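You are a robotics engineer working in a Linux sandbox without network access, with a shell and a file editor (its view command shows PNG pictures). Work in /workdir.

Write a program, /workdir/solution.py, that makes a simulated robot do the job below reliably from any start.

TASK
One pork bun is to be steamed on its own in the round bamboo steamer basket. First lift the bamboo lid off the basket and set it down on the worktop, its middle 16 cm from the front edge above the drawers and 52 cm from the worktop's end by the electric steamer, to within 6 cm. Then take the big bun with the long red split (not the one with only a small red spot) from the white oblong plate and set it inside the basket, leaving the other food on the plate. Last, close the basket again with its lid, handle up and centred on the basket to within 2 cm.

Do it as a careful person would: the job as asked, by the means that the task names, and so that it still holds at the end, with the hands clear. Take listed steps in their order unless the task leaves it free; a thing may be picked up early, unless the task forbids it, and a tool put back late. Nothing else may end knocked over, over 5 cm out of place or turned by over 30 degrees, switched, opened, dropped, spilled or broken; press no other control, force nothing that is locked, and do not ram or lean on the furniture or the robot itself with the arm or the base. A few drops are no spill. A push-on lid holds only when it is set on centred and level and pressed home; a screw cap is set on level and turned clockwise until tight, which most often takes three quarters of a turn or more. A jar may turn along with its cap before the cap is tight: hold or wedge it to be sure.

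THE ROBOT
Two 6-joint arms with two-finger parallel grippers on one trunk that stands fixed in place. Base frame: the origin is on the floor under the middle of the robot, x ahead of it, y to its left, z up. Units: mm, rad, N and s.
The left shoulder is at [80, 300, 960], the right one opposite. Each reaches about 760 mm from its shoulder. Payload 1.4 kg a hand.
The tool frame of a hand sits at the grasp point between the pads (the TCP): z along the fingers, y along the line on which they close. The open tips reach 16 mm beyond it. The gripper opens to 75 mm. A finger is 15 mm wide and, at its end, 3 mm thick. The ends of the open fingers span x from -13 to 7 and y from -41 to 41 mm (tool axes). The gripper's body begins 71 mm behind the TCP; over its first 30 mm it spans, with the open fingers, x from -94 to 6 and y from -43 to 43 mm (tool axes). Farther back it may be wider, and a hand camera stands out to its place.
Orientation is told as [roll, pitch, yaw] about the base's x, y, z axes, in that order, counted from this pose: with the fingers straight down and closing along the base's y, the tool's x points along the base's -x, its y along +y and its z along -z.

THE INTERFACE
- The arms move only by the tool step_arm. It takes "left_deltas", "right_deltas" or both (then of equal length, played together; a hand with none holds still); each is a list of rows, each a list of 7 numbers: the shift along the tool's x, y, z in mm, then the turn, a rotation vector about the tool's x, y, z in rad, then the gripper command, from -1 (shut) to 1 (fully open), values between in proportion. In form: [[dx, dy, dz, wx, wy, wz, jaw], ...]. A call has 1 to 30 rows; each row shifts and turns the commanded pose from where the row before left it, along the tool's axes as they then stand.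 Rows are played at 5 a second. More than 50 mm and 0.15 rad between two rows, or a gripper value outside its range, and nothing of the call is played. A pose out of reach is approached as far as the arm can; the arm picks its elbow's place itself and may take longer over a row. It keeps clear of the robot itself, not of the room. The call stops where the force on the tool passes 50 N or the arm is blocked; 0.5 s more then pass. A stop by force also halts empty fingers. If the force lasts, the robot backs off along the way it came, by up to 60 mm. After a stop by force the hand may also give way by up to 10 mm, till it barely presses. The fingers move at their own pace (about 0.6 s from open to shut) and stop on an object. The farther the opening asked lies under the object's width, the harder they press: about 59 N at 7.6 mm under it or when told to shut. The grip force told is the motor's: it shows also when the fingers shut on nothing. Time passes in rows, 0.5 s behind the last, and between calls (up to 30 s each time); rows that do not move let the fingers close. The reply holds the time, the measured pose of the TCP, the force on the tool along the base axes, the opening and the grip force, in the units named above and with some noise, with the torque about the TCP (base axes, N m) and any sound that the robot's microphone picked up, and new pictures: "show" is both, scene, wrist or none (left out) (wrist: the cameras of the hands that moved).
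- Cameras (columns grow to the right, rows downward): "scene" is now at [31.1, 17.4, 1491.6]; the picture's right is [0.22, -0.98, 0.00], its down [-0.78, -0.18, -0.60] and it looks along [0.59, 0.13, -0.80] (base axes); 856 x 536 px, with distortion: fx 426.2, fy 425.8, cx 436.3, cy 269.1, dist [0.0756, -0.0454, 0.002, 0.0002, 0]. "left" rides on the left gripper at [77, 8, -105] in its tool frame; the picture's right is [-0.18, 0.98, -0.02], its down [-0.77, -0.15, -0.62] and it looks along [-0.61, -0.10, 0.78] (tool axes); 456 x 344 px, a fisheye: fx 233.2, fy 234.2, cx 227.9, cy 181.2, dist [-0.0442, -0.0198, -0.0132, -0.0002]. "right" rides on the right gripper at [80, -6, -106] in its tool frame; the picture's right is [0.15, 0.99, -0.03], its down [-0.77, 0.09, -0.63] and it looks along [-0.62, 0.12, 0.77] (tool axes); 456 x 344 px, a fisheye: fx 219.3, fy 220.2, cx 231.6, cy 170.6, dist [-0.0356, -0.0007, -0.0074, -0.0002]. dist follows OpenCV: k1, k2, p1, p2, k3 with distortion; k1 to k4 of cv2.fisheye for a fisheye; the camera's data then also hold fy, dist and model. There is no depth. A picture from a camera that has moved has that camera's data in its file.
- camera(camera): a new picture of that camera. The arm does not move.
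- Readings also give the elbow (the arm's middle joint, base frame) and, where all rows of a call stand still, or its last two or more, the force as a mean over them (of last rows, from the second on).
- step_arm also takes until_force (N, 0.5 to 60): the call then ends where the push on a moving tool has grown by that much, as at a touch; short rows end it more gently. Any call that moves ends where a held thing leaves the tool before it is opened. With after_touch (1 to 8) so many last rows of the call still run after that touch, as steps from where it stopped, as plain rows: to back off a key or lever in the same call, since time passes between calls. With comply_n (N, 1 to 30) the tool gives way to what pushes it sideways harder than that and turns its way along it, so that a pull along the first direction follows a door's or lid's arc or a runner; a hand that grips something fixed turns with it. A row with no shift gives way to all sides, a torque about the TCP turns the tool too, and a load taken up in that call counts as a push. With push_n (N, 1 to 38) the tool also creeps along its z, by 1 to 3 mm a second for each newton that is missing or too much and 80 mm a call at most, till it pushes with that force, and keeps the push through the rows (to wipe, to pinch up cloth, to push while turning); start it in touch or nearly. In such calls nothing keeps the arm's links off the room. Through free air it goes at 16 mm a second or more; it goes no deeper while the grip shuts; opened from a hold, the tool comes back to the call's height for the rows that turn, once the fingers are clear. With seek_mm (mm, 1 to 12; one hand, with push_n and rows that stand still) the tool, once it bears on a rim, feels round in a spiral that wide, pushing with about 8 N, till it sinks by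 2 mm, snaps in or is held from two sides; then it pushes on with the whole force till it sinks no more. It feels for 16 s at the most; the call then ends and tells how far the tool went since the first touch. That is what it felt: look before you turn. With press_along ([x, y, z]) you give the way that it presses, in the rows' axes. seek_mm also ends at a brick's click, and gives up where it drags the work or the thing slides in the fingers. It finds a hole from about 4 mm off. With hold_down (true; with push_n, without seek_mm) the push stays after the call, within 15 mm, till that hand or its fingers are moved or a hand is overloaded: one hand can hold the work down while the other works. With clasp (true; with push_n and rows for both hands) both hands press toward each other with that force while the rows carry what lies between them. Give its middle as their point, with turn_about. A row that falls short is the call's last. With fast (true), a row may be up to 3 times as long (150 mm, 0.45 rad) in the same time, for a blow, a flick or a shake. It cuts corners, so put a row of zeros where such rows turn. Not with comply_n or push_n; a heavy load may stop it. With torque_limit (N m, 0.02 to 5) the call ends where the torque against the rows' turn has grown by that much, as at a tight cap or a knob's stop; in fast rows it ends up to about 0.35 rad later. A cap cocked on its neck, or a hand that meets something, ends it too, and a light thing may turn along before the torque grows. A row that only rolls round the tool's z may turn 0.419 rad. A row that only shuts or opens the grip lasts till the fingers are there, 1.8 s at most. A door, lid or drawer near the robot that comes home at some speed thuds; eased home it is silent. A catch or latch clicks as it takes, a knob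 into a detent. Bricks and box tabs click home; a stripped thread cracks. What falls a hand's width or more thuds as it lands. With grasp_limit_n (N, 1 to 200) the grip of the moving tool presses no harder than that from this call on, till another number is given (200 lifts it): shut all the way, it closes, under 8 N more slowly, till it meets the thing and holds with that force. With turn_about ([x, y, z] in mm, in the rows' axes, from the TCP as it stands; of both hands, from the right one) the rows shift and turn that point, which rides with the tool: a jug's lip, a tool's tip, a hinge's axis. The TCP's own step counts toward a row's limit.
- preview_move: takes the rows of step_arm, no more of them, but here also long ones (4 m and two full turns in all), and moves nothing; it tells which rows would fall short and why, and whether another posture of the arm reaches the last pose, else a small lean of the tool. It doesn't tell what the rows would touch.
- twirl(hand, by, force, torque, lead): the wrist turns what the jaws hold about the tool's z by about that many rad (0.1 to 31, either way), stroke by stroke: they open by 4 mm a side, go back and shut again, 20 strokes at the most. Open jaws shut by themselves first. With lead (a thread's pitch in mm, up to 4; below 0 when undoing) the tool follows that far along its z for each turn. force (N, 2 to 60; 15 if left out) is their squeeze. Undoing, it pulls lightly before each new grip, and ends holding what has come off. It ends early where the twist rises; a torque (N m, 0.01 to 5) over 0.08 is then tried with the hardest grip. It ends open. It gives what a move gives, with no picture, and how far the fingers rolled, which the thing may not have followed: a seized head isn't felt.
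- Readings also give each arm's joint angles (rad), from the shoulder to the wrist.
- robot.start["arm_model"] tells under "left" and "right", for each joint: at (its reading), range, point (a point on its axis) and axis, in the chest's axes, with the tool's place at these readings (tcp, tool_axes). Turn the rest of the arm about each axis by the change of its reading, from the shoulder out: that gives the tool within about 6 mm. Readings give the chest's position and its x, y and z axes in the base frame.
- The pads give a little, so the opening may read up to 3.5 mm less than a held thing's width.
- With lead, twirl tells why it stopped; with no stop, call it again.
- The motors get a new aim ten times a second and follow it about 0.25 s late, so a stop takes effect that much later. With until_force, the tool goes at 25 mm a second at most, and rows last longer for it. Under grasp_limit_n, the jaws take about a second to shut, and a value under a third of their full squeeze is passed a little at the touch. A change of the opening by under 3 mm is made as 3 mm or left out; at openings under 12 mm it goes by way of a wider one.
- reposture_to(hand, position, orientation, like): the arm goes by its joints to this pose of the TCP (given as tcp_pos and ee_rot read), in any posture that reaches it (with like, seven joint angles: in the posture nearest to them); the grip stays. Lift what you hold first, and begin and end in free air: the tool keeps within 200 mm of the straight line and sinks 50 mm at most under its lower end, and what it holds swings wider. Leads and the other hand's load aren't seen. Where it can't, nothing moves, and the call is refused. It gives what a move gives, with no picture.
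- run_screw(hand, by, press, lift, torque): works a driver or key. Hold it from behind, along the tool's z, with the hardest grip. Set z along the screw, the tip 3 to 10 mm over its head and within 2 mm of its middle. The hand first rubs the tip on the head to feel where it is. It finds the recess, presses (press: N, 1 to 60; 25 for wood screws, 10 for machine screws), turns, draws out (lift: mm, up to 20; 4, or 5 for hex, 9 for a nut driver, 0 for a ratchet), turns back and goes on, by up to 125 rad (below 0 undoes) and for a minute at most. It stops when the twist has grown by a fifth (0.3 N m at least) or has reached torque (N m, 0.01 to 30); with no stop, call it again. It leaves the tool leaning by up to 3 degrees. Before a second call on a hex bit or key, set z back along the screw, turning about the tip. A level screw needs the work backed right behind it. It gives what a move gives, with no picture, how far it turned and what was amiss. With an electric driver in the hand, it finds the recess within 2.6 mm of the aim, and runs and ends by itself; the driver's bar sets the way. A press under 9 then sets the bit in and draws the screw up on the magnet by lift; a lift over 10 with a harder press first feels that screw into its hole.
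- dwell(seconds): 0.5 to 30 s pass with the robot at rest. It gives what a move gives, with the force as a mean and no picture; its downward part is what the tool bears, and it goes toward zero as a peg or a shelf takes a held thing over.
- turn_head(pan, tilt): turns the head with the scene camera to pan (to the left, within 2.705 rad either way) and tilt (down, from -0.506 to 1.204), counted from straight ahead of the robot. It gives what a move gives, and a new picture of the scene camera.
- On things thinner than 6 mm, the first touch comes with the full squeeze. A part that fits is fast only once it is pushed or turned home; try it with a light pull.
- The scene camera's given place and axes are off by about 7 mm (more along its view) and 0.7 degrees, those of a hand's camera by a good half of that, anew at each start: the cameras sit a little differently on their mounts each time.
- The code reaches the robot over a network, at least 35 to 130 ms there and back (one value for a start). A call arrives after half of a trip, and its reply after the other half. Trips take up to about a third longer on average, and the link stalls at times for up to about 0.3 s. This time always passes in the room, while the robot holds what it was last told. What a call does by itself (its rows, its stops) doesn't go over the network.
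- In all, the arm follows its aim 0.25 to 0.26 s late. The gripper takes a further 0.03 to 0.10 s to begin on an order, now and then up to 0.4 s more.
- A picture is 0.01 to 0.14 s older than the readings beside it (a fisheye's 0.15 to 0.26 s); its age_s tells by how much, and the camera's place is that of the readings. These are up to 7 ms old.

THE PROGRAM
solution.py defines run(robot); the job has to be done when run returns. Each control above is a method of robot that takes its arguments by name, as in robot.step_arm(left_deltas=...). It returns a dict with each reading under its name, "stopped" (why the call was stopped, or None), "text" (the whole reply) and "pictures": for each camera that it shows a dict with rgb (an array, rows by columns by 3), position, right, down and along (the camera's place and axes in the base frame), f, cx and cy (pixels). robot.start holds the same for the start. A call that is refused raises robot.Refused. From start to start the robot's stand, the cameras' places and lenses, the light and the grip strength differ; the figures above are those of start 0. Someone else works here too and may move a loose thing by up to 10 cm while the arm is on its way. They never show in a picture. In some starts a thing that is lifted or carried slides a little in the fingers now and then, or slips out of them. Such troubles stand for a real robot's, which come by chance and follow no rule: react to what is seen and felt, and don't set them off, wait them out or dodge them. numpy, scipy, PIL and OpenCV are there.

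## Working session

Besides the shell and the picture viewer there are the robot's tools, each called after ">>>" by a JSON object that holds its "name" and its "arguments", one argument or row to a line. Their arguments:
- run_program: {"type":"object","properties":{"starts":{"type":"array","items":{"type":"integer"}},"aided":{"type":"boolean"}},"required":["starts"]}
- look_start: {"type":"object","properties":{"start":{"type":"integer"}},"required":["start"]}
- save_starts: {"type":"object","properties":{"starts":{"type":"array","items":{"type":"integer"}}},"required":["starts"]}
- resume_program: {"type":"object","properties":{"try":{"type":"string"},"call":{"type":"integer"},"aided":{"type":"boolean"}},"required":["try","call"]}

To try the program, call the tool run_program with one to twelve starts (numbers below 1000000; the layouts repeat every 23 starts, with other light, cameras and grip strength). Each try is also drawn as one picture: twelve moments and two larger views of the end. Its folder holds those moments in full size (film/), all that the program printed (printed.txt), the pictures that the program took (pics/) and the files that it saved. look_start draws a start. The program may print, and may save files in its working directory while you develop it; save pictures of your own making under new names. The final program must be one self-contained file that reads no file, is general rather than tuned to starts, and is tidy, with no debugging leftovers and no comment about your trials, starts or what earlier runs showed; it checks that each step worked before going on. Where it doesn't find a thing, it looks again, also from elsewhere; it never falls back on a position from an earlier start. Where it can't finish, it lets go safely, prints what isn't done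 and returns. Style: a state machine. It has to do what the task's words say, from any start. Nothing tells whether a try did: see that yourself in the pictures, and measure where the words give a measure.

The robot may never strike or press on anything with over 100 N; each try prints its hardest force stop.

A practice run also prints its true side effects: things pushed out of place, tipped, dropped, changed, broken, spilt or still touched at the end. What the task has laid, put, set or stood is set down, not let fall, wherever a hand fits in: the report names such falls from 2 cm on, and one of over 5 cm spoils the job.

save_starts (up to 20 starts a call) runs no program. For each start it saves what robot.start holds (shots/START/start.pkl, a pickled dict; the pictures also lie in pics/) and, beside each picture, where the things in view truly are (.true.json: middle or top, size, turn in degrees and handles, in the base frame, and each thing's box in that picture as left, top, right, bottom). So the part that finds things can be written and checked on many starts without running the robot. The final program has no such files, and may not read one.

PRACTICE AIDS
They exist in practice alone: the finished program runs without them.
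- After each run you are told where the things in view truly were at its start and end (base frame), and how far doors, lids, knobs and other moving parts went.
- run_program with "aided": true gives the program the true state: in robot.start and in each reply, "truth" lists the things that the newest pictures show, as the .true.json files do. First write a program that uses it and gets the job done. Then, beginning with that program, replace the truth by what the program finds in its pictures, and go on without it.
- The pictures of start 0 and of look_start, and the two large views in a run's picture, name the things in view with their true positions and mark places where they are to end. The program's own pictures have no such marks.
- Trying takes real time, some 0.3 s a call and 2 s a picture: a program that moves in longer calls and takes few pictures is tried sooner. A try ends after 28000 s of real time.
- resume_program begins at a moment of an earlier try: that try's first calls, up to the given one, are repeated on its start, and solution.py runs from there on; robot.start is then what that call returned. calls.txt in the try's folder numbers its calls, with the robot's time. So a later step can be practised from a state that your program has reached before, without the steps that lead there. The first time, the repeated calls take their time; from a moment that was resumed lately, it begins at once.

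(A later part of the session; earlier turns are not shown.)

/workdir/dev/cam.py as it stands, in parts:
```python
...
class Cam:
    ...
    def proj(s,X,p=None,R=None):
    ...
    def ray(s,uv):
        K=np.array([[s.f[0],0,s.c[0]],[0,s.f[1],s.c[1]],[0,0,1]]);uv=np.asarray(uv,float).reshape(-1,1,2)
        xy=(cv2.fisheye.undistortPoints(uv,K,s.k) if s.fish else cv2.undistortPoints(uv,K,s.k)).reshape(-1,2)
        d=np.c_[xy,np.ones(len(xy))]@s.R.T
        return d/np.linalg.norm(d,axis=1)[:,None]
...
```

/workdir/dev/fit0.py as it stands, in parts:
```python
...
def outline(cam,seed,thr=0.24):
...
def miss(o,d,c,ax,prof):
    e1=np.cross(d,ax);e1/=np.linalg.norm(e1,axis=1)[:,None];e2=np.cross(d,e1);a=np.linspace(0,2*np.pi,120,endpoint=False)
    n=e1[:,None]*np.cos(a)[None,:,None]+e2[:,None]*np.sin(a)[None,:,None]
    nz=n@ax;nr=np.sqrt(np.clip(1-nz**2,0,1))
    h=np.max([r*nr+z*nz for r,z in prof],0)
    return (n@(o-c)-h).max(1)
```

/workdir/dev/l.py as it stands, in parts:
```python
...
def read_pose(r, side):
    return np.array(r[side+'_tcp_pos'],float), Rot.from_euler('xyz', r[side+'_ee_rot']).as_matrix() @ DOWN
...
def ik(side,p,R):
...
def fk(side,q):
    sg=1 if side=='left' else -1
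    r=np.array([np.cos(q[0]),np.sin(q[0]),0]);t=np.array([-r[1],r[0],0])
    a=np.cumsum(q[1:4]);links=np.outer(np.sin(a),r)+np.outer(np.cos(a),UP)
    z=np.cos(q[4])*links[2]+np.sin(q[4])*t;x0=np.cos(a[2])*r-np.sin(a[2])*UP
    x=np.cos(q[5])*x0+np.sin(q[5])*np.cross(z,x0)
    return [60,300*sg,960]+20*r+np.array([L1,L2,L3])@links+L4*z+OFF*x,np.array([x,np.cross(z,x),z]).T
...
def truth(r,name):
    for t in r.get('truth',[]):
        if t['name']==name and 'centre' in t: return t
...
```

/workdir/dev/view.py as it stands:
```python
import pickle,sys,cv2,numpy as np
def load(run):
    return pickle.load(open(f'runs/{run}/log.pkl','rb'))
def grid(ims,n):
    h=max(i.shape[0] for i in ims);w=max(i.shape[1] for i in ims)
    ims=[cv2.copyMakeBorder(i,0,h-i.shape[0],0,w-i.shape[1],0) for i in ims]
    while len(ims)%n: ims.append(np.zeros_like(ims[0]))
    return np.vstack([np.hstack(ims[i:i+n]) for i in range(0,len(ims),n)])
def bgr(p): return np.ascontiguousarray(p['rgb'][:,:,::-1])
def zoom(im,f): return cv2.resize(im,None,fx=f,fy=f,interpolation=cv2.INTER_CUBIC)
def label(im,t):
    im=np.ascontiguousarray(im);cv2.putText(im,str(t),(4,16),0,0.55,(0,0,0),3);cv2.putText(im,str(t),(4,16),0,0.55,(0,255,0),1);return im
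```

>>> {"name": "run_program", "arguments": {
  "starts": [0,6,12,16,11,4],
  "aided": true
}}

```text
start 0: the program ran to its end; ended at 145 s after 38 calls; force stops 0; side effects: none; picture: runs/012_start0/film.png
truly, at the start (base frame, mm): bamboo basket lid middle [542.0, 127.0, 991.0], turned -90.0 degrees; front worktop strip top [514.0, -453.0, 902.0], turned -90.0 degrees; split pork bun middle [720.0, -17.0, 925.0]; bamboo steamer middle [542.0, 127.0, 938.0], turned -90.0 degrees; top middle unit pan drawer middle [624.0, -455.0, 772.0], slid to 0.0 (shut 0.0, open 475.0); top left unit drawer middle [630.0, 95.0, 772.0], slid to 0.0 (shut 0.0, open 475.0); steamer timer knob middle [724.0, 250.0, 975.0], turned to 0.0 degrees (shut 0.0, open 270.0); keep-warm button middle [731.0, 197.0, 957.0], slid to -0.0 (shut 0.0, open 2.0); shumai dumpling middle [720.0, -131.0, 920.0]
truly, at the end (base frame, mm): bamboo basket lid middle [542.0, 127.0, 991.0], turned -90.0 degrees; front worktop strip top [514.0, -453.0, 902.0], turned -90.0 degrees; split pork bun middle [720.0, -17.0, 925.0]; bamboo steamer middle [542.0, 127.0, 938.0], turned -90.0 degrees; steamer timer knob middle [724.0, 250.0, 975.0], turned to 0.0 degrees (shut 0.0, open 270.0); keep-warm button middle [731.0, 197.0, 957.0], slid to -0.0 (shut 0.0, open 2.0); start button middle [730.0, 162.0, 957.0], slid to -0.0 (shut 0.0, open 2.0); top left unit drawer middle [630.0, 95.0, 772.0], slid to 0.0 (shut 0.0, open 475.0)
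truly, parts that move: top middle unit pan drawer slides from 0 (shut) to 475 (open) mm: 0 at the start, 0 to 0 on the way, 0 at the end; top left unit drawer slides from 0 (shut) to 475 (open) mm: 0 at the start, 0 to 0 on the way, 0 at the end; steamer timer knob turns from 0 (shut) to 270 (open) degrees: 0 at the start, 0 to 0 on the way, 0 at the end; keep-warm button slides from 0 (shut) to 2 (open) mm: -0 at the start, -0 to -0 on the way, -0 at the end; start button slides from 0 (shut) to 2 (open) mm: -0 at the start, -0 to -0 on the way, -0 at the end; right browning dial turns from 0 (shut) to 240 (open) degrees: 48 at the start, 48 to 48 on the way, 48 at the end; left stop button slides from 0 (shut) to 2 (open) mm: -0 at the start, -0 to -0 on the way, -0 at the end; left browning dial turns from 0 (shut) to 240 (open) degrees: 48 at the start, 48 to 48 on the way, 48 at the end

start 6: the program ran to its end; ended at 145 s after 39 calls; force stops 0; side effects: none; picture: runs/012_start6/film.png
truly, at the start (base frame, mm): bamboo basket lid middle [589.0, 172.0, 996.0], turned -84.0 degrees; front worktop strip top [627.0, -407.0, 907.0], turned -84.0 degrees; split pork bun middle [782.0, 49.0, 929.0]; bamboo steamer top [589.0, 172.0, 923.0], turned -84.0 degrees; bamboo steamer middle [589.0, 172.0, 942.0], turned -84.0 degrees; top middle unit pan drawer middle [736.0, -397.0, 776.0], slid to 0.0 (shut 0.0, open 475.0); top left unit drawer middle [679.0, 151.0, 777.0], slid to 0.0 (shut 0.0, open 475.0)
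truly, at the end (base frame, mm): bamboo basket lid middle [589.0, 172.0, 996.0], turned -84.0 degrees; front worktop strip top [627.0, -407.0, 907.0], turned -84.0 degrees; split pork bun middle [782.0, 49.0, 929.0]; bamboo steamer middle [589.0, 172.0, 942.0], turned -84.0 degrees; steamer timer knob middle [755.0, 315.0, 980.0], turned to 0.0 degrees (shut 0.0, open 270.0); keep-warm button middle [768.0, 263.0, 962.0], slid to -0.0 (shut 0.0, open 2.0); start button middle [772.0, 229.0, 962.0], slid to -0.0 (shut 0.0, open 2.0)
truly, parts that move: top middle unit pan drawer slides from 0 (shut) to 475 (open) mm: 0 at the start, 0 to 0 on the way, 0 at the end; top left unit drawer slides from 0 (shut) to 475 (open) mm: 0 at the start, 0 to 0 on the way, 0 at the end; right browning dial turns from 0 (shut) to 240 (open) degrees: 48 at the start, 48 to 48 on the way, 48 at the end; start button slides from 0 (shut) to 2 (open) mm: -0 at the start, -0 to -0 on the way, -0 at the end; keep-warm button slides from 0 (shut) to 2 (open) mm: -0 at the start, -0 to -0 on the way, -0 at the end; left stop button slides from 0 (shut) to 2 (open) mm: -0 at the start, -0 to -0 on the way, -0 at the end; steamer timer knob turns from 0 (shut) to 270 (open) degrees: 0 at the start, 0 to 0 on the way, 0 at the end; left browning dial turns from 0 (shut) to 240 (open) degrees: 48 at the start, 48 to 48 on the way, 48 at the end

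start 12: the program crashed; ended at 0 s after 0 calls; force stops 0; side effects: none; picture: runs/012_start12/film.png
truly, at the start (base frame, mm): bamboo basket lid middle [628.0, -37.0, 992.0], turned -87.0 degrees; front worktop strip top [633.0, -617.0, 903.0], turned -87.0 degrees; split pork bun middle [813.0, -171.0, 926.0]; bamboo steamer middle [628.0, -37.0, 939.0], turned -87.0 degrees; top left unit drawer middle [717.0, -64.0, 773.0], slid to 0.0 (shut 0.0, open 475.0); shumai dumpling middle [819.0, -285.0, 921.0]; shumai dumpling middle [817.0, -244.0, 921.0]
truly, at the end (base frame, mm): bamboo basket lid middle [628.0, -37.0, 992.0], turned -87.0 degrees; front worktop strip top [633.0, -617.0, 903.0], turned -87.0 degrees; split pork bun middle [813.0, -171.0, 926.0]; bamboo steamer middle [628.0, -37.0, 939.0], turned -87.0 degrees; top left unit drawer middle [717.0, -64.0, 773.0], slid to 0.0 (shut 0.0, open 475.0); shumai dumpling middle [819.0, -285.0, 921.0]; shumai dumpling middle [817.0, -244.0, 921.0]
truly, parts that move: top left unit drawer slides from 0 (shut) to 475 (open) mm: 0 at the start, 0 to 0 on the way, 0 at the end
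Traceback (most recent call last):
  File "solution.py", line 108, in run
    if A.p[2]<1000:A.go([A.p[0],A.p[1],1004])
                   ~~~~^^^^^^^^^^^^^^^^^^^^^^
  File "solution.py", line 52, in go
    assert d<514.5 and abs(qn[3]-.24)<1.52,(tag,d,qn)
           ^^^^^^^^^^^^^^^^^^^^^^^^^^^^^^^
AssertionError: (None, np.float64(459.16113691488636), array([-0. ,  0.4,  0.9,  1.8, -0. ,  0. ]))

start 16: the program ran to its end; ended at 146 s after 38 calls; force stops 0; side effects: none; picture: runs/012_start16/film.png
truly, at the start (base frame, mm): bamboo basket lid middle [452.0, 126.0, 995.0], turned -91.0 degrees; front worktop strip top [423.0, -453.0, 906.0], turned -91.0 degrees; split pork bun middle [629.0, -18.0, 929.0]; bamboo steamer middle [452.0, 126.0, 942.0], turned -91.0 degrees; steamer timer knob middle [633.0, 249.0, 979.0], turned to 0.0 degrees (shut 0.0, open 270.0); keep-warm button middle [640.0, 196.0, 961.0], slid to -0.0 (shut 0.0, open 2.0); start button middle [639.0, 161.0, 961.0], slid to -0.0 (shut 0.0, open 2.0); top middle unit pan drawer middle [532.0, -455.0, 775.0], slid to 0.0 (shut 0.0, open 475.0); top left unit drawer middle [539.0, 95.0, 776.0], slid to 0.0 (shut 0.0, open 475.0)
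truly, at the end (base frame, mm): bamboo basket lid middle [452.0, 126.0, 995.0], turned -91.0 degrees; front worktop strip top [423.0, -453.0, 906.0], turned -91.0 degrees; split pork bun middle [629.0, -18.0, 929.0]; bamboo steamer middle [452.0, 126.0, 942.0], turned -91.0 degrees; steamer timer knob middle [633.0, 249.0, 979.0], turned to 0.0 degrees (shut 0.0, open 270.0); top middle unit pan drawer middle [532.0, -455.0, 775.0], slid to 0.0 (shut 0.0, open 475.0); keep-warm button middle [640.0, 196.0, 961.0], slid to -0.0 (shut 0.0, open 2.0); start button middle [639.0, 161.0, 961.0], slid to -0.0 (shut 0.0, open 2.0)
truly, parts that move: steamer timer knob turns from 0 (shut) to 270 (open) degrees: 0 at the start, 0 to 0 on the way, 0 at the end; keep-warm button slides from 0 (shut) to 2 (open) mm: -0 at the start, -0 to -0 on the way, -0 at the end; start button slides from 0 (shut) to 2 (open) mm: -0 at the start, -0 to -0 on the way, -0 at the end; top middle unit pan drawer slides from 0 (shut) to 475 (open) mm: 0 at the start, 0 to 0 on the way, 0 at the end; top left unit drawer slides from 0 (shut) to 475 (open) mm: 0 at the start, 0 to 0 on the way, 0 at the end; right browning dial turns from 0 (shut) to 240 (open) degrees: 48 at the start, 48 to 48 on the way, 48 at the end; right stop button slides from 0 (shut) to 2 (open) mm: -0 at the start, -0 to -0 on the way, -0 at the end; left stop button slides from 0 (shut) to 2 (open) mm: -0 at the start, -0 to -0 on the way, -0 at the end

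start 11: the program ran to its end; ended at 109 s after 30 calls; force stops 0; side effects: none; picture: runs/012_start11/film.png
truly, at the start (base frame, mm): bamboo basket lid middle [558.0, 210.0, 998.0], turned -92.0 degrees; split pork bun middle [730.0, 61.0, 931.0]; bamboo steamer top [558.0, 210.0, 925.0], turned -92.0 degrees; bamboo steamer middle [558.0, 210.0, 945.0], turned -92.0 degrees; top middle unit pan drawer middle [623.0, -374.0, 778.0], slid to 0.0 (shut 0.0, open 475.0); top left unit drawer middle [644.0, 176.0, 779.0], slid to 0.0 (shut 0.0, open 475.0); second left unit drawer middle [644.0, 176.0, 637.0], slid to 0.0 (shut 0.0, open 475.0); steamer timer knob middle [743.0, 328.0, 982.0], turned to 0.0 degrees (shut 0.0, open 270.0)
truly, at the end (base frame, mm): bamboo basket lid middle [558.0, 210.0, 998.0], turned -92.0 degrees; front worktop strip top [513.0, -369.0, 909.0], turned -92.0 degrees; split pork bun middle [730.0, 61.0, 931.0]; bamboo steamer middle [558.0, 210.0, 945.0], turned -92.0 degrees; steamer timer knob middle [743.0, 328.0, 982.0], turned to 0.0 degrees (shut 0.0, open 270.0); keep-warm button middle [749.0, 275.0, 964.0], slid to -0.0 (shut 0.0, open 2.0); start button middle [747.0, 240.0, 964.0], slid to -0.0 (shut 0.0, open 2.0); top left unit drawer middle [644.0, 176.0, 779.0], slid to 0.0 (shut 0.0, open 475.0)
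truly, parts that move: top middle unit pan drawer slides from 0 (shut) to 475 (open) mm: 0 at the start, 0 to 0 on the way, 0 at the end; top left unit drawer slides from 0 (shut) to 475 (open) mm: 0 at the start, 0 to 0 on the way, 0 at the end; second left unit drawer slides from 0 (shut) to 475 (open) mm: 0 at the start, 0 to 0 on the way, 0 at the end; steamer timer knob turns from 0 (shut) to 270 (open) degrees: 0 at the start, 0 to 0 on the way, 0 at the end; keep-warm button slides from 0 (shut) to 2 (open) mm: -0 at the start, -0 to -0 on the way, -0 at the end; start button slides from 0 (shut) to 2 (open) mm: -0 at the start, -0 to -0 on the way, -0 at the end; right browning dial turns from 0 (shut) to 240 (open) degrees: 48 at the start, 48 to 48 on the way, 48 at the end; left stop button slides from 0 (shut) to 2 (open) mm: -0 at the start, -0 to -0 on the way, -0 at the end

start 4: the program ran to its end; ended at 145 s after 37 calls; force stops 0; side effects: none; picture: runs/012_start4/film.png
truly, at the start (base frame, mm): bamboo basket lid middle [553.0, 107.0, 984.0], turned -95.0 degrees; front worktop strip top [476.0, -468.0, 895.0], turned -95.0 degrees; split pork bun middle [717.0, -51.0, 918.0]; bamboo steamer middle [553.0, 107.0, 930.0], turned -95.0 degrees; top middle unit pan drawer middle [585.0, -479.0, 764.0], slid to 0.0 (shut 0.0, open 475.0); top left unit drawer middle [638.0, 68.0, 765.0], slid to 0.0 (shut 0.0, open 475.0); shumai dumpling middle [708.0, -165.0, 912.0]; shumai dumpling middle [712.0, -124.0, 912.0]
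truly, at the end (base frame, mm): bamboo basket lid middle [553.0, 107.0, 984.0], turned -95.0 degrees; front worktop strip top [476.0, -468.0, 895.0], turned -95.0 degrees; split pork bun middle [717.0, -51.0, 918.0]; bamboo steamer middle [553.0, 107.0, 930.0], turned -95.0 degrees; steamer timer knob middle [745.0, 215.0, 968.0], turned to 0.0 degrees (shut 0.0, open 270.0); keep-warm button middle [747.0, 161.0, 950.0], slid to -0.0 (shut 0.0, open 2.0); start button middle [744.0, 127.0, 950.0], slid to -0.0 (shut 0.0, open 2.0); top middle unit pan drawer middle [585.0, -479.0, 764.0], slid to 0.0 (shut 0.0, open 475.0); top left unit drawer middle [638.0, 68.0, 765.0], slid to 0.0 (shut 0.0, open 475.0)
truly, parts that move: top middle unit pan drawer slides from 0 (shut) to 475 (open) mm: 0 at the start, 0 to 0 on the way, 0 at the end; top left unit drawer slides from 0 (shut) to 475 (open) mm: 0 at the start, 0 to 0 on the way, 0 at the end; steamer timer knob turns from 0 (shut) to 270 (open) degrees: 0 at the start, 0 to 0 on the way, 0 at the end; right browning dial turns from 0 (shut) to 240 (open) degrees: 48 at the start, 48 to 48 on the way, 48 at the end; start button slides from 0 (shut) to 2 (open) mm: -0 at the start, -0 to -0 on the way, -0 at the end; keep-warm button slides from 0 (shut) to 2 (open) mm: -0 at the start, -0 to -0 on the way, -0 at the end; left stop button slides from 0 (shut) to 2 (open) mm: -0 at the start, -0 to -0 on the way, -0 at the end; left browning dial turns from 0 (shut) to 240 (open) degrees: 48 at the start, 48 to 48 on the way, 48 at the end
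```

```bash
cd /workdir; python3 -c "
import sys;sys.path.insert(0,'dev')
from view import *
D={s:dict(load(f'012_start{s}')) for s in (6,16,11,4)}
cv2.imwrite('tmp/b.png',grid([label(bgr(D[s]['head']['pictures']['scene']),s) for s in D],2))
ims=[]
for s in D:
  for k in ('R0','R2','R4','R9','L0','L4'):
    if k in D[s]: ims.append(label(zoom(bgr(list(D[s][k]['pictures'].values())[0])[::-1,::-1],0.7),f'{s} {k}'))
    else: ims.append(ims[-1]*0)
cv2.imwrite('tmp/a.png',grid(ims,6))
"
```

```text
(no output)
```

View /workdir/tmp/b.png

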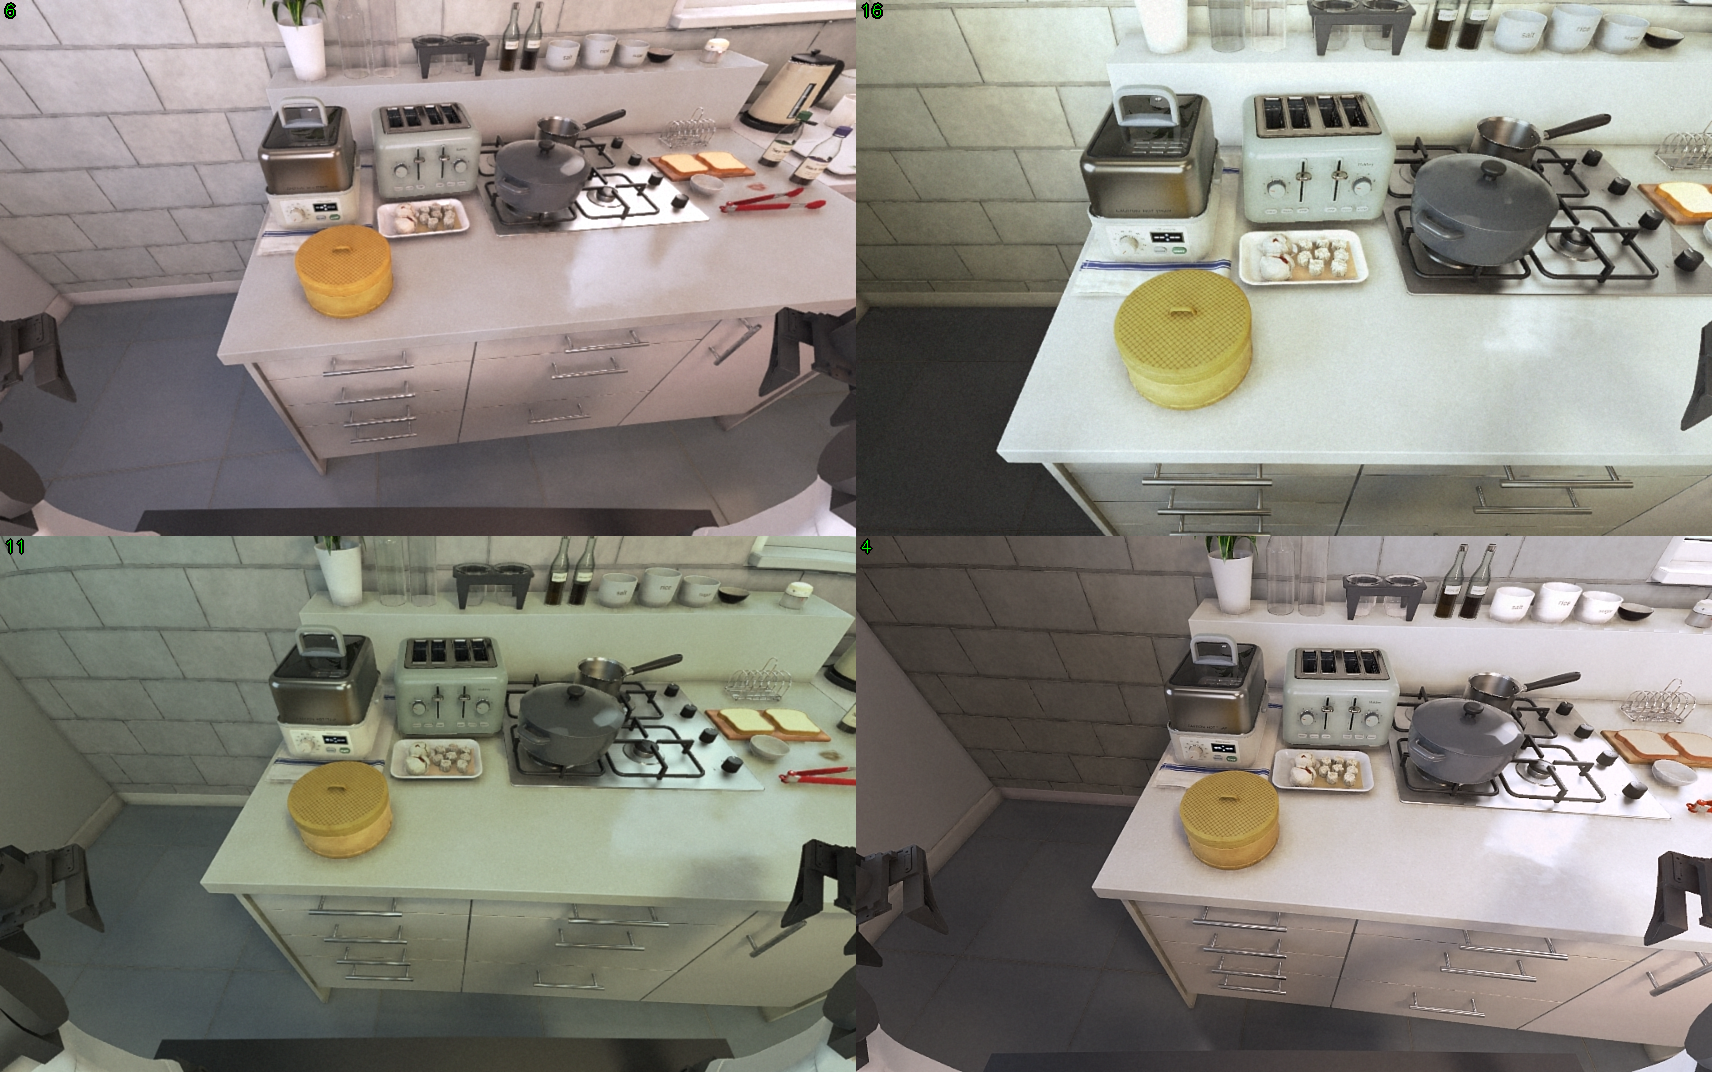

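View /workdir/tmp/a.png

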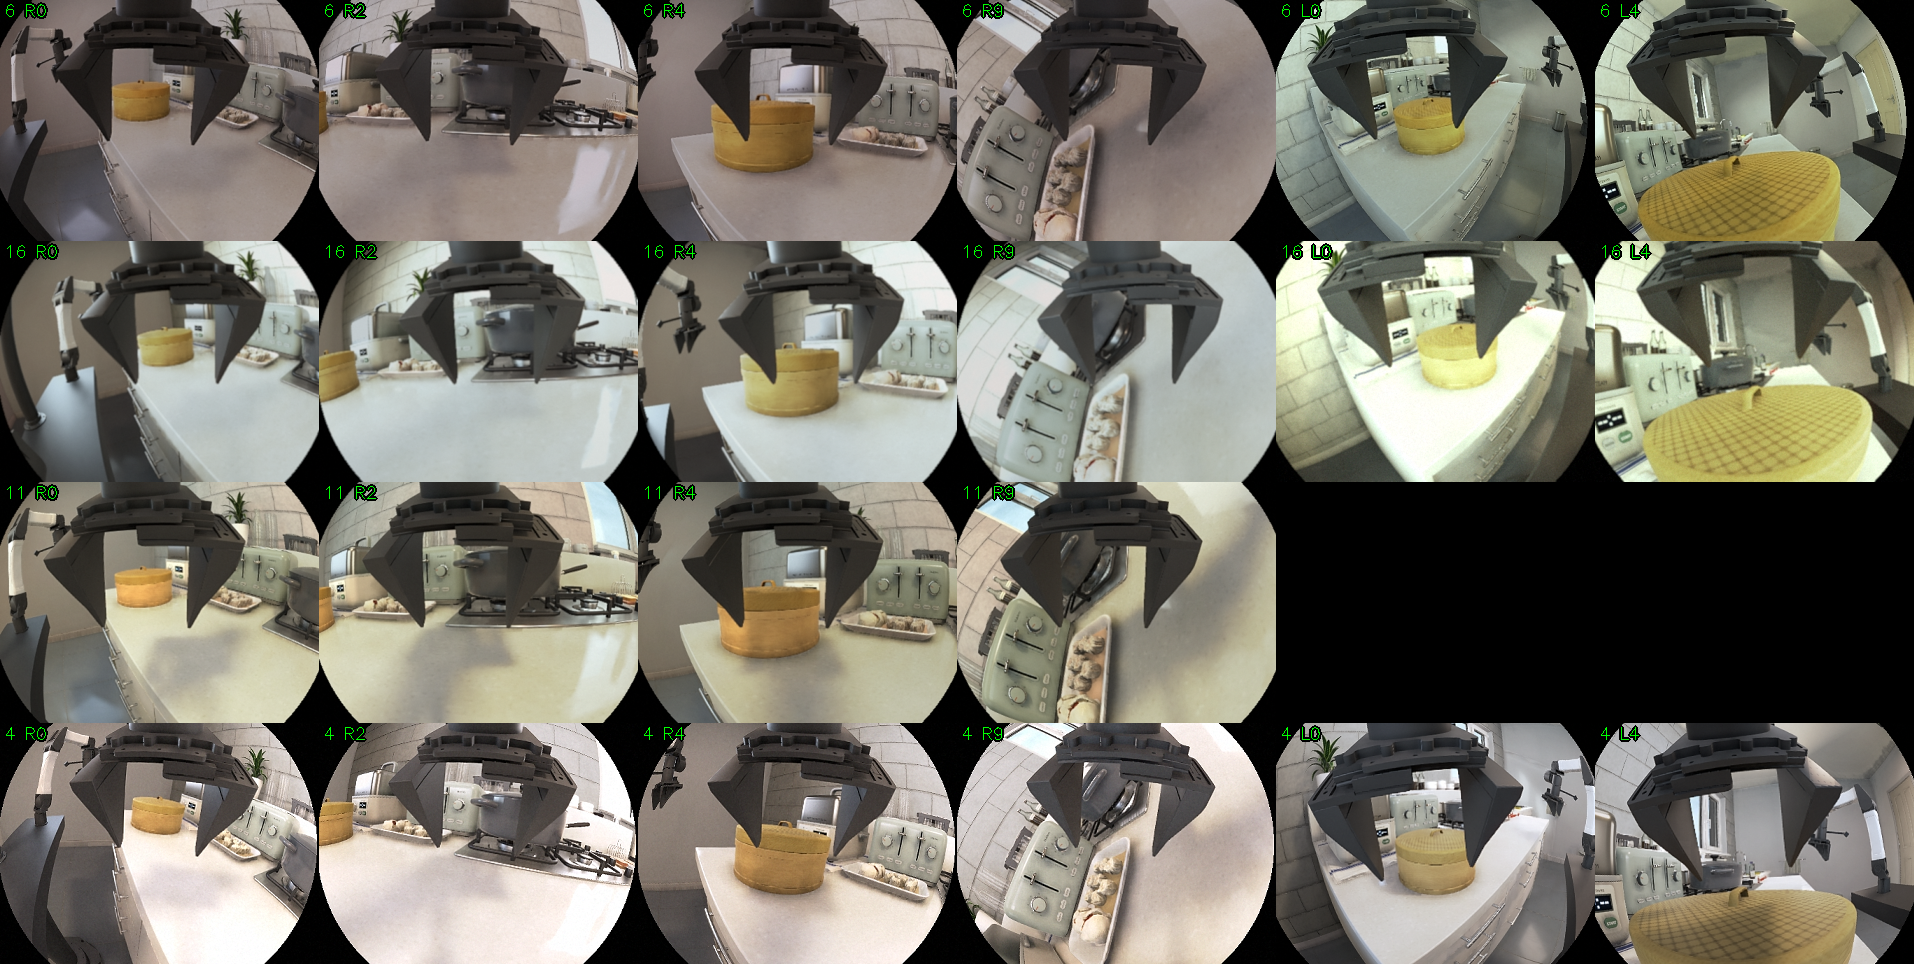

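```bash
cd /workdir; tail -12 runs/012_start11/out.txt; tail -5 runs/012_start11/calls.txt | cut -c1-200;  python3 -c "
import sys;sys.path.insert(0,'dev')
from view import *
print([t for t,r in load('012_start11')])
r=dict(load('012_start0'))
import pprint
seen={}
for k in r:
  for t in r[k].get('truth',[]): seen[(t['name'],'top' in t, tuple(t.get('centre',[0])))]=t
for k,t in seen.items():
  if any(w in k[0] for w in ('bun','plate','steamer','lid')) and 'knob' not in k[0]: print(t)
"
```

```text
R8 [ 487.2  -47.9 1030.4] None
R9 [607.9 -24.2 994.7] None
R10 [631.4 -23.4 961.8] None
R11 [ 513.   -48.4 1027.3] None
R12 [ 506.6  -49.  1032.4] None
R13 [ 597.2   -8.8 1014.3] None
R14 [ 375.8 -184.2 1029.4] None
repost [ 0.8  0.1 -0.1] 86.0
L1 [ 406.9  247.1 1061.3] None
L5 [ 515.6  231.5 1060.7] None
L6 [ 439.7  213.8 1057.8] None
L7 [ 441.   312.5 1058.4] None
26 90.6 s step_arm
27 94.5 s step_arm
28 100.5 s step_arm
29 107.1 s step_arm
30 109.0 s step_arm
['start', None, None, 'head', 'R0', 'R1', 'R2', 'R3', 'R4', 'R5', 'R6', 'R7', 'R8', 'R9', 'R10', 'R11', 'R12', 'R13', 'R14', 'L1', 'L5', 'L6', 'L7']
{'name': 'bamboo basket lid', 'centre': [542.0, 127.0, 991.0], 'size': [200.0, 200.0, 51.0], 'yaw': -90.0, 'tilt': 0, 'foot_top_z': [966.0, 1017.0], 'handles': [[542.0, 127.0, 1015.0]]}
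{'name': 'split pork bun', 'centre': [720.0, -17.0, 925.0], 'corners': [[749.0, -11.0, 920.0], [709.0, 10.0, 913.0], [691.0, -23.0, 922.0], [733.0, -47.0, 924.0]], 'top_z': 945.0}
{'name': 'bamboo steamer', 'centre': [542.0, 127.0, 938.0], 'size': [200.0, 200.0, 71.0], 'yaw': -90.0, 'tilt': 0, 'foot_top_z': [902.0, 974.0]}
{'name': 'dutch oven lid', 'centre': [798.0, -388.0, 1060.0], 'size': [240.0, 240.0, 60.0], 'yaw': -52.0, 'tilt': 0, 'foot_top_z': [1030.0, 1090.0], 'handles': [[798.0, -388.0, 1084.0]]}
{'name': 'oblong dumpling plate', 'centre': [752.0, -65.0, 914.0], 'size': [249.0, 150.0, 22.0], 'yaw': -88.0, 'tilt': 0, 'foot_top_z': [902.0, 925.0]}
{'name': 'round pork bun', 'centre': [778.0, -19.0, 924.0], 'corners': [[802.0, -37.0, 920.0], [794.0, 6.0, 921.0], [754.0, -2.0, 920.0], [766.0, -45.0, 915.0]], 'top_z': 944.0}
{'name': 'stainless steel steamer lid', 'centre': [882.0, 211.0, 1105.0], 'size': [202.0, 282.0, 172.0], 'yaw': -91.0, 'tilt': 0, 'foot_top_z': [1019.0, 1192.0], 'handles': [[882.0, 211.0, 1188.0]]}
{'name': 'food steamer', 'centre': [882.0, 211.0, 965.0], 'size': [238.0, 297.0, 123.0], 'yaw': -91.0, 'tilt': 0, 'foot_top_z': [903.0, 1026.0]}
```

```bash
cd /workdir; cat > dev/cal.py <<'EOF'
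import sys;sys.path.insert(0,'dev')
from view import *
from l import *
from fit0 import *
import fit0
def yellowness(rgb):
    a=cv2.GaussianBlur(rgb.astype(np.float32),(0,0),0.8)
    m=a.mean(2);ok=(m>80)&(a.max(2)<245);g=np.median(a[ok]/m[ok][:,None],0);a=a/g
    return ((a[...,0]+a[...,1])/2-a[...,2])/(a.max(2)+25)
fit0.yellowness=yellowness
def fingers(cam,p,R,w):
    m=np.zeros(cam.rgb.shape[:2],np.uint8)
    for s in(1,-1):
        P=np.array([(x,s*(w/2+y),z) for z,xs,ys in((19,(-13,8),(-3,6)),(-55,(-70,-5),(-3,32)),(-80,(-70,-5),(-40,32))) for x in xs for y in ys],float)
        P=np.concatenate([(P[:,None]*t+P[None]*(1-t)).reshape(-1,3) for t in(0,.25,.5)])
        P=P[(P[:,2]<-56)|(s*P[:,1]>=w/2-3.1)]
        for part in (P[:,2]<-54, s*P[:,1]>=w/2-3.1):
            cv2.fillConvexPoly(m,cv2.convexHull(cam.proj(p+P[part]@R.T).astype(np.int32)),1)
    dark=cv2.dilate((cam.rgb.max(2)<14).astype(np.uint8),np.ones((13,13)))
    m=cv2.dilate(m,np.ones((7,7)))|dark;m[:6]=m[-6:]=1;m[:,:6]=m[:,-6:]=1
    return m>0
def views(s,side):
    D=load(f'012_start{s}');t=truth(dict(D)['head'],K);c=np.array(t['centre']);c[2]=(t['foot_top_z'][0]+t['centre'][2]-35.6+t['foot_top_z'][1]-71.3)/3;out=[]
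    for tag,r in D:
        if tag and tag[0]==side[0].upper():
            cam=Cam(r['pictures'][side]);p,R=read_pose(r,side);uv=cam.proj(c+[0,0,70])
            if not(30<uv[0]<426 and -60<uv[1]<300):continue
            e=outline(cam,None,0.2);m=fingers(cam,p,R,r[side+'_grip_width'])
            e=e[(e[:,0]>0)&(e[:,0]<455)&(e[:,1]>0)&(e[:,1]<343)];e=e[~m[e[:,1].astype(int),e[:,0].astype(int)]]
            if len(e)<20:continue
            out.append(dict(tag=tag,cam=cam,p=p,R=R,q=ik(side,p,R)[0],e=e,o=R.T@(cam.p-p),d=cam.ray(e)@R,m=m))
    return c,out
if __name__=='__main__':
    ims=[]
    for s in(0,6,16,11):
        V=views(s,'right')[1][:7:2]+views(s,'left')[1][1:5:2]
        for v in V:
            im=bgr({'rgb':v['cam'].rgb});im[v['m']]=im[v['m']]*0.7+np.array([60,0,0])
            for x,y in v['e']:cv2.circle(im,(int(x),int(y)),1,(0,0,255),-1)
            ims.append(label(zoom(im[::-1,::-1],.7),f"{s} {v['tag']}"))
    cv2.imwrite('tmp/a.png',grid(ims,6))
EOF
python3 dev/cal.py
```

```text
Traceback (most recent call last):
  File "/workdir/dev/cal.py", line 36, in <module>
    V=views(s,'right')[1][:7:2]+views(s,'left')[1][1:5:2]
      ~~~~~^^^^^^^^^^^
  File "/workdir/dev/cal.py", line 28, in views
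    e=outline(cam,None,0.2);m=fingers(cam,p,R,r[side+'_grip_width'])
  File "/workdir/dev/fit0.py", line 10, in outline
    k=1+np.argmax(st[1:,4])
        ~~~~~~~~~^^^^^^^^^^
ValueError: attempt to get argmax of an empty sequence
```

View /workdir/tmp/a.png

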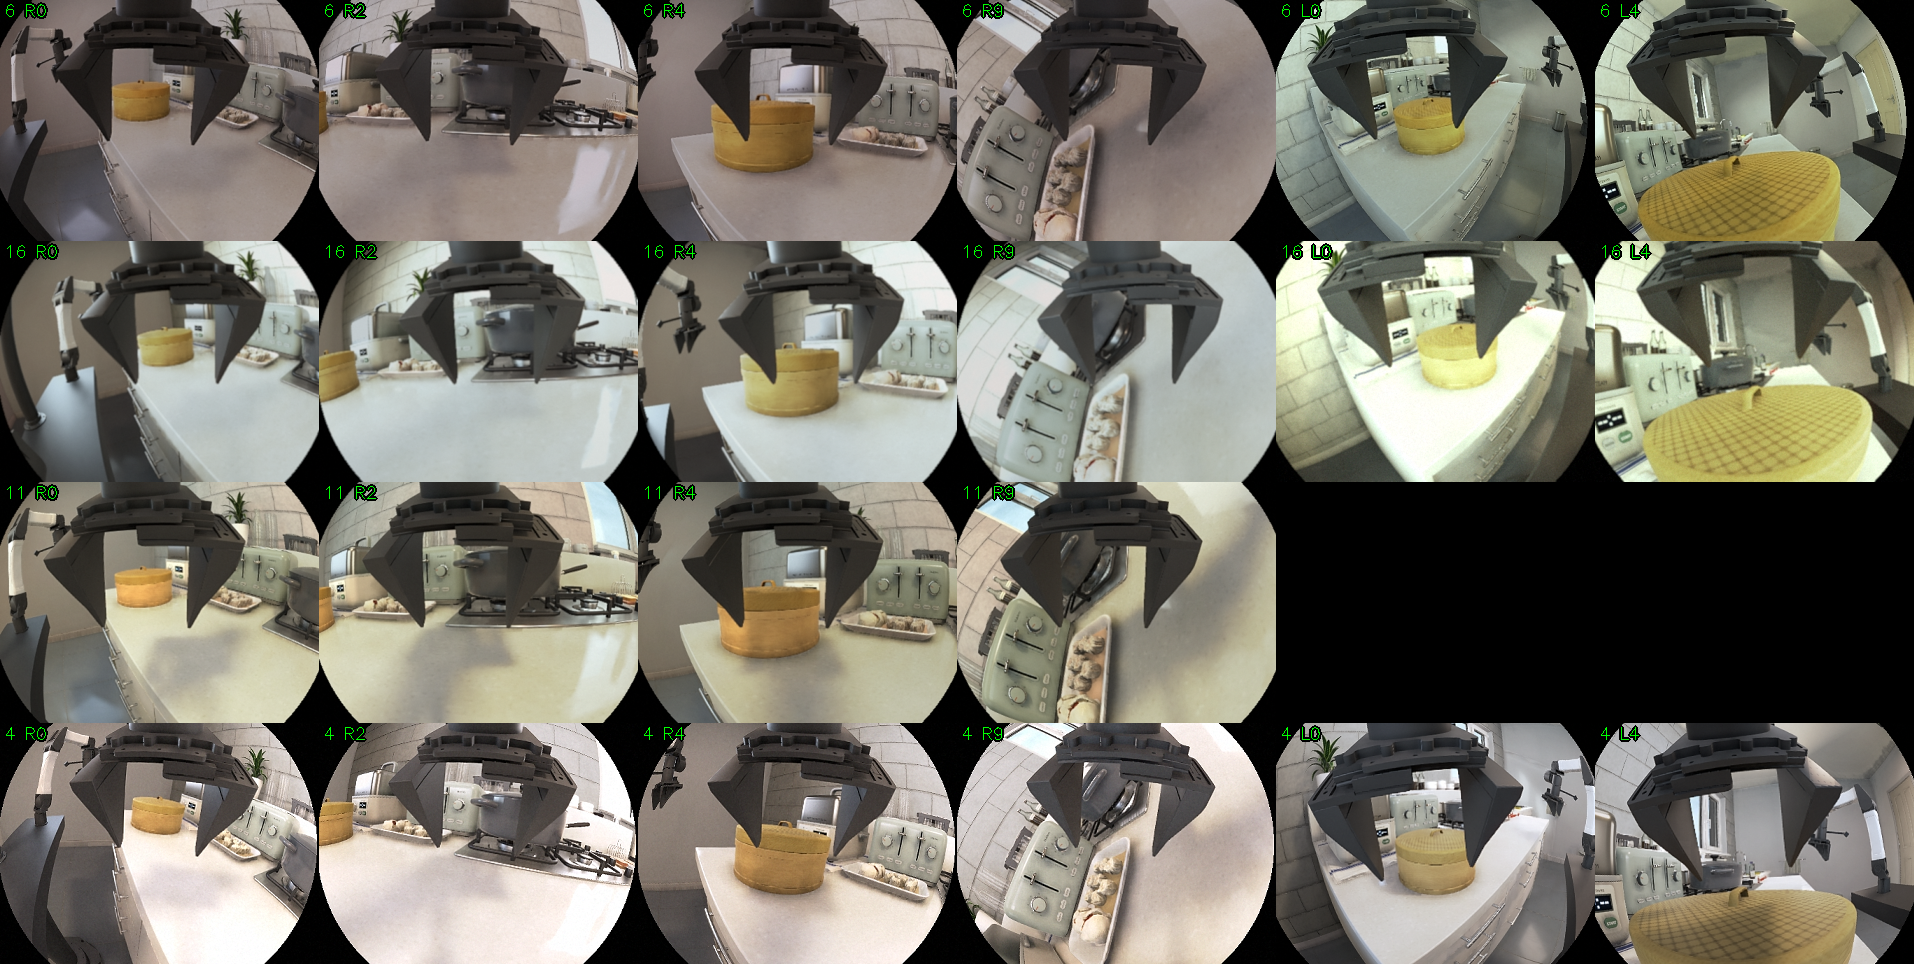

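```bash
cd /workdir; sed -i 's/if not(30<uv\[0\]<426 and -60<uv\[1\]<300):continue/u=c+[0,0,70]-cam.p\n            if not(30<uv[0]<426 and -60<uv[1]<300) or u@cam.R[:,2]<0.5*np.linalg.norm(u):continue/' dev/cal.py; python3 dev/cal.py && cat > tmp/t.py <<'EOF'
import sys;sys.path.insert(0,'dev')
from cal import *
np.set_printoptions(precision=2)
prof=[(100,0),(100,95),(97,97.5),(0,101)]
def pose(v,x):
    p,R=fk(side,v['q']+np.radians(x[:6]));return p+x[6:9],R
def res1(v,x):
    p,R=pose(v,x);return miss(p+R@(v['o']+x[9:12]),v['d'][::2]@Rot.from_rotvec(np.radians(x[12:15])).as_matrix().T@R.T,c,UP,prof)
sig=np.array([1,1,1,3,3,3,1,1,1,3,3,3,.4,.4,.4])
for s in(0,6,16,11,4):
  for side in('right','left'):
    c,V=views(s,side)
    f=lambda x:np.concatenate([res1(v,x) for v in V]+[x/sig])
    x=least_squares(f,np.zeros(15),loss='soft_l1',f_scale=1).x
    x=least_squares(f,x,loss='cauchy',f_scale=1).x
    print(s,side,x)
    print('   ',[(v['tag'],round(float(np.median(abs(res1(v,x)))),1)) for v in V])
    print('    tcp err',*[(pose(v,x)[0]-v['p']).round() for v in V[::2]])
EOF
time python3 tmp/t.py
```

```text
0 right [-0.8  -0.01  0.24 -1.62  1.18  1.28 -9.7  -0.15  0.27  4.01 -1.88 -2.34 -0.58 -0.14  0.06]
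    [('R0', 0.8), ('R1', 0.5), ('R3', 0.6), ('R4', 0.5), ('R5', 0.4), ('R6', 0.5), ('R7', 0.6), ('R8', 0.3), ('R12', 0.8), ('R13', 1.2), ('R14', 0.5)]
    tcp err [-4. -1.  1.] [-5. -2.  3.] [-4.  0.  3.] [-4. -0.  4.] [-5. -1.  3.] [-4. -1.  1.]
0 left [ 0.69 -0.3   0.69  2.38 -1.03 -1.2  10.56  0.02  0.15  9.91 -2.32 -0.75  0.29 -0.4   0.04]
    [('L0', 2.0), ('L1', 0.3), ('L2', 0.5), ('L3', 1.0), ('L4', 1.7), ('L5', 0.5), ('L6', 0.5), ('L7', 0.5), ('L8', 0.3)]
    tcp err [-2. -3. -3.] [-2.  1. -3.] [ 0.  4. -2.] [ 3.  7. -8.] [-2. -2. -3.]
6 right [-0.39  1.86 -1.7   3.33 -0.47  0.49 -0.7  -0.64 10.84  8.02 -3.39  4.43 -0.54 -0.67  0.08]
    [('R0', 0.9), ('R1', 0.5), ('R3', 1.3), ('R4', 1.8), ('R5', 0.4), ('R6', 0.4), ('R7', 0.4), ('R8', 0.4), ('R12', 0.6), ('R13', 0.9), ('R14', 0.5)]
    tcp err [-7. -5.  5.] [-8. -7. -3.] [-2. -8. -5.] [-2. -5.  2.] [-4. -7. -3.] [-7. -5.  5.]
6 left [  0.02  -0.16   0.51  -4.09  -0.31  -0.54 -19.27   0.01   6.86   2.2    4.65  10.49   0.83  -0.95  -0.05]
    [('L0', 1.2), ('L1', 0.4), ('L2', 1.1), ('L3', 0.9), ('L4', 0.5), ('L5', 0.5), ('L6', 0.6), ('L7', 0.7), ('L8', 0.6)]
    tcp err [-5.  3.  9.] [-5.  1. 11.] [-7. -1. 12.] [-9. -7. 13.] [-5.  3. 10.]
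16 right [-1.31 -0.1   1.12  1.67  0.82  0.39  0.71  0.61  0.37  3.28 -1.39  2.76  0.12 -0.32  0.05]
    [('R0', 0.6), ('R1', 1.1), ('R3', 1.2), ('R4', 1.0), ('R5', 0.9), ('R6', 0.7), ('R7', 0.8), ('R8', 0.5), ('R12', 0.8), ('R13', 1.1), ('R14', 0.4)]
    tcp err [-10.  -1.  -5.] [-9. -8. -8.] [ -0. -11. -11.] [-3. -7. -7.] [ -6.  -9. -10.] [-10.  -1.  -5.]
16 left [  1.2  -33.85  12.15  -1.82   1.73   0.01   0.05   0.05   0.22 148.73  45.94 105.07  22.88  -6.1  -20.22]
    [('L0', 9.8), ('L1', 13.5), ('L2', 5.3), ('L3', 9.5), ('L4', 7.6), ('L5', 12.6), ('L6', 11.7), ('L7', 17.2), ('L8', 9.0)]
    tcp err [-84. -18.  33.] [-103.    6.   86.] [-102.   26.  125.] [-60.  77.  72.] [-83. -17.  31.]
11 right [-1.26 -0.51  0.47  0.56  3.13 -1.01 -0.3  -0.39 -7.74  4.52 -2.82 -1.12  0.45 -0.47  0.03]
    [('R0', 1.0), ('R1', 0.6), ('R3', 0.6), ('R4', 0.9), ('R5', 0.8), ('R6', 0.7), ('R7', 0.6), ('R8', 0.5), ('R12', 0.9), ('R13', 0.9), ('R14', 1.0)]
    tcp err [-4. -0. -6.] [-3. -5. -6.] [ 0. -6. -8.] [-3. -6. -4.] [-2. -5. -8.] [-4. -0. -6.]
11 left [-0.28 -0.75  0.16  0.15  0.57 -1.08 -0.23  0.01 -0.    9.56  2.31 -3.54 -0.6  -0.2  -0.08]
    [('L1', 0.2), ('L5', 0.4), ('L6', 0.6), ('L7', 0.5)]
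    tcp err [-3. -0.  3.] [-2. -0.  4.]
4 right [ -0.23  -0.38   0.75  -3.39   0.64  -3.7  -11.72  -0.09   0.61   2.99  -0.47  -0.38  -0.25  -0.12  -0.01]
    [('R0', 0.9), ('R1', 0.8), ('R3', 0.9), ('R4', 0.6), ('R5', 0.5), ('R6', 0.6), ('R7', 0.5), ('R8', 0.5), ('R12', 0.6), ('R13', 1.2), ('R14', 0.9)]
    tcp err [ 2. -2.  2.] [-0. -1.  6.] [-3.  2.  8.] [-5.  1.  3.] [-2. -0.  7.] [ 2. -2.  2.]
4 left [ 1.62  0.28  0.27  3.44 -3.05 -1.48  7.64  0.   -0.43  2.95  0.2  -0.06 -0.24 -0.82 -0.01]
    [('L0', 0.9), ('L1', 0.4), ('L2', 0.6), ('L3', 0.6), ('L4', 0.8), ('L5', 2.1), ('L6', 0.7), ('L7', 0.8), ('L8', 0.5)]
    tcp err [-7. -3. -3.] [-6.  3. -3.] [-4.  8. -2.] [ -1.   8. -14.] [-7. -3. -4.]
real	0m17.628s
user	0m24.449s
sys	0m0.200s
```

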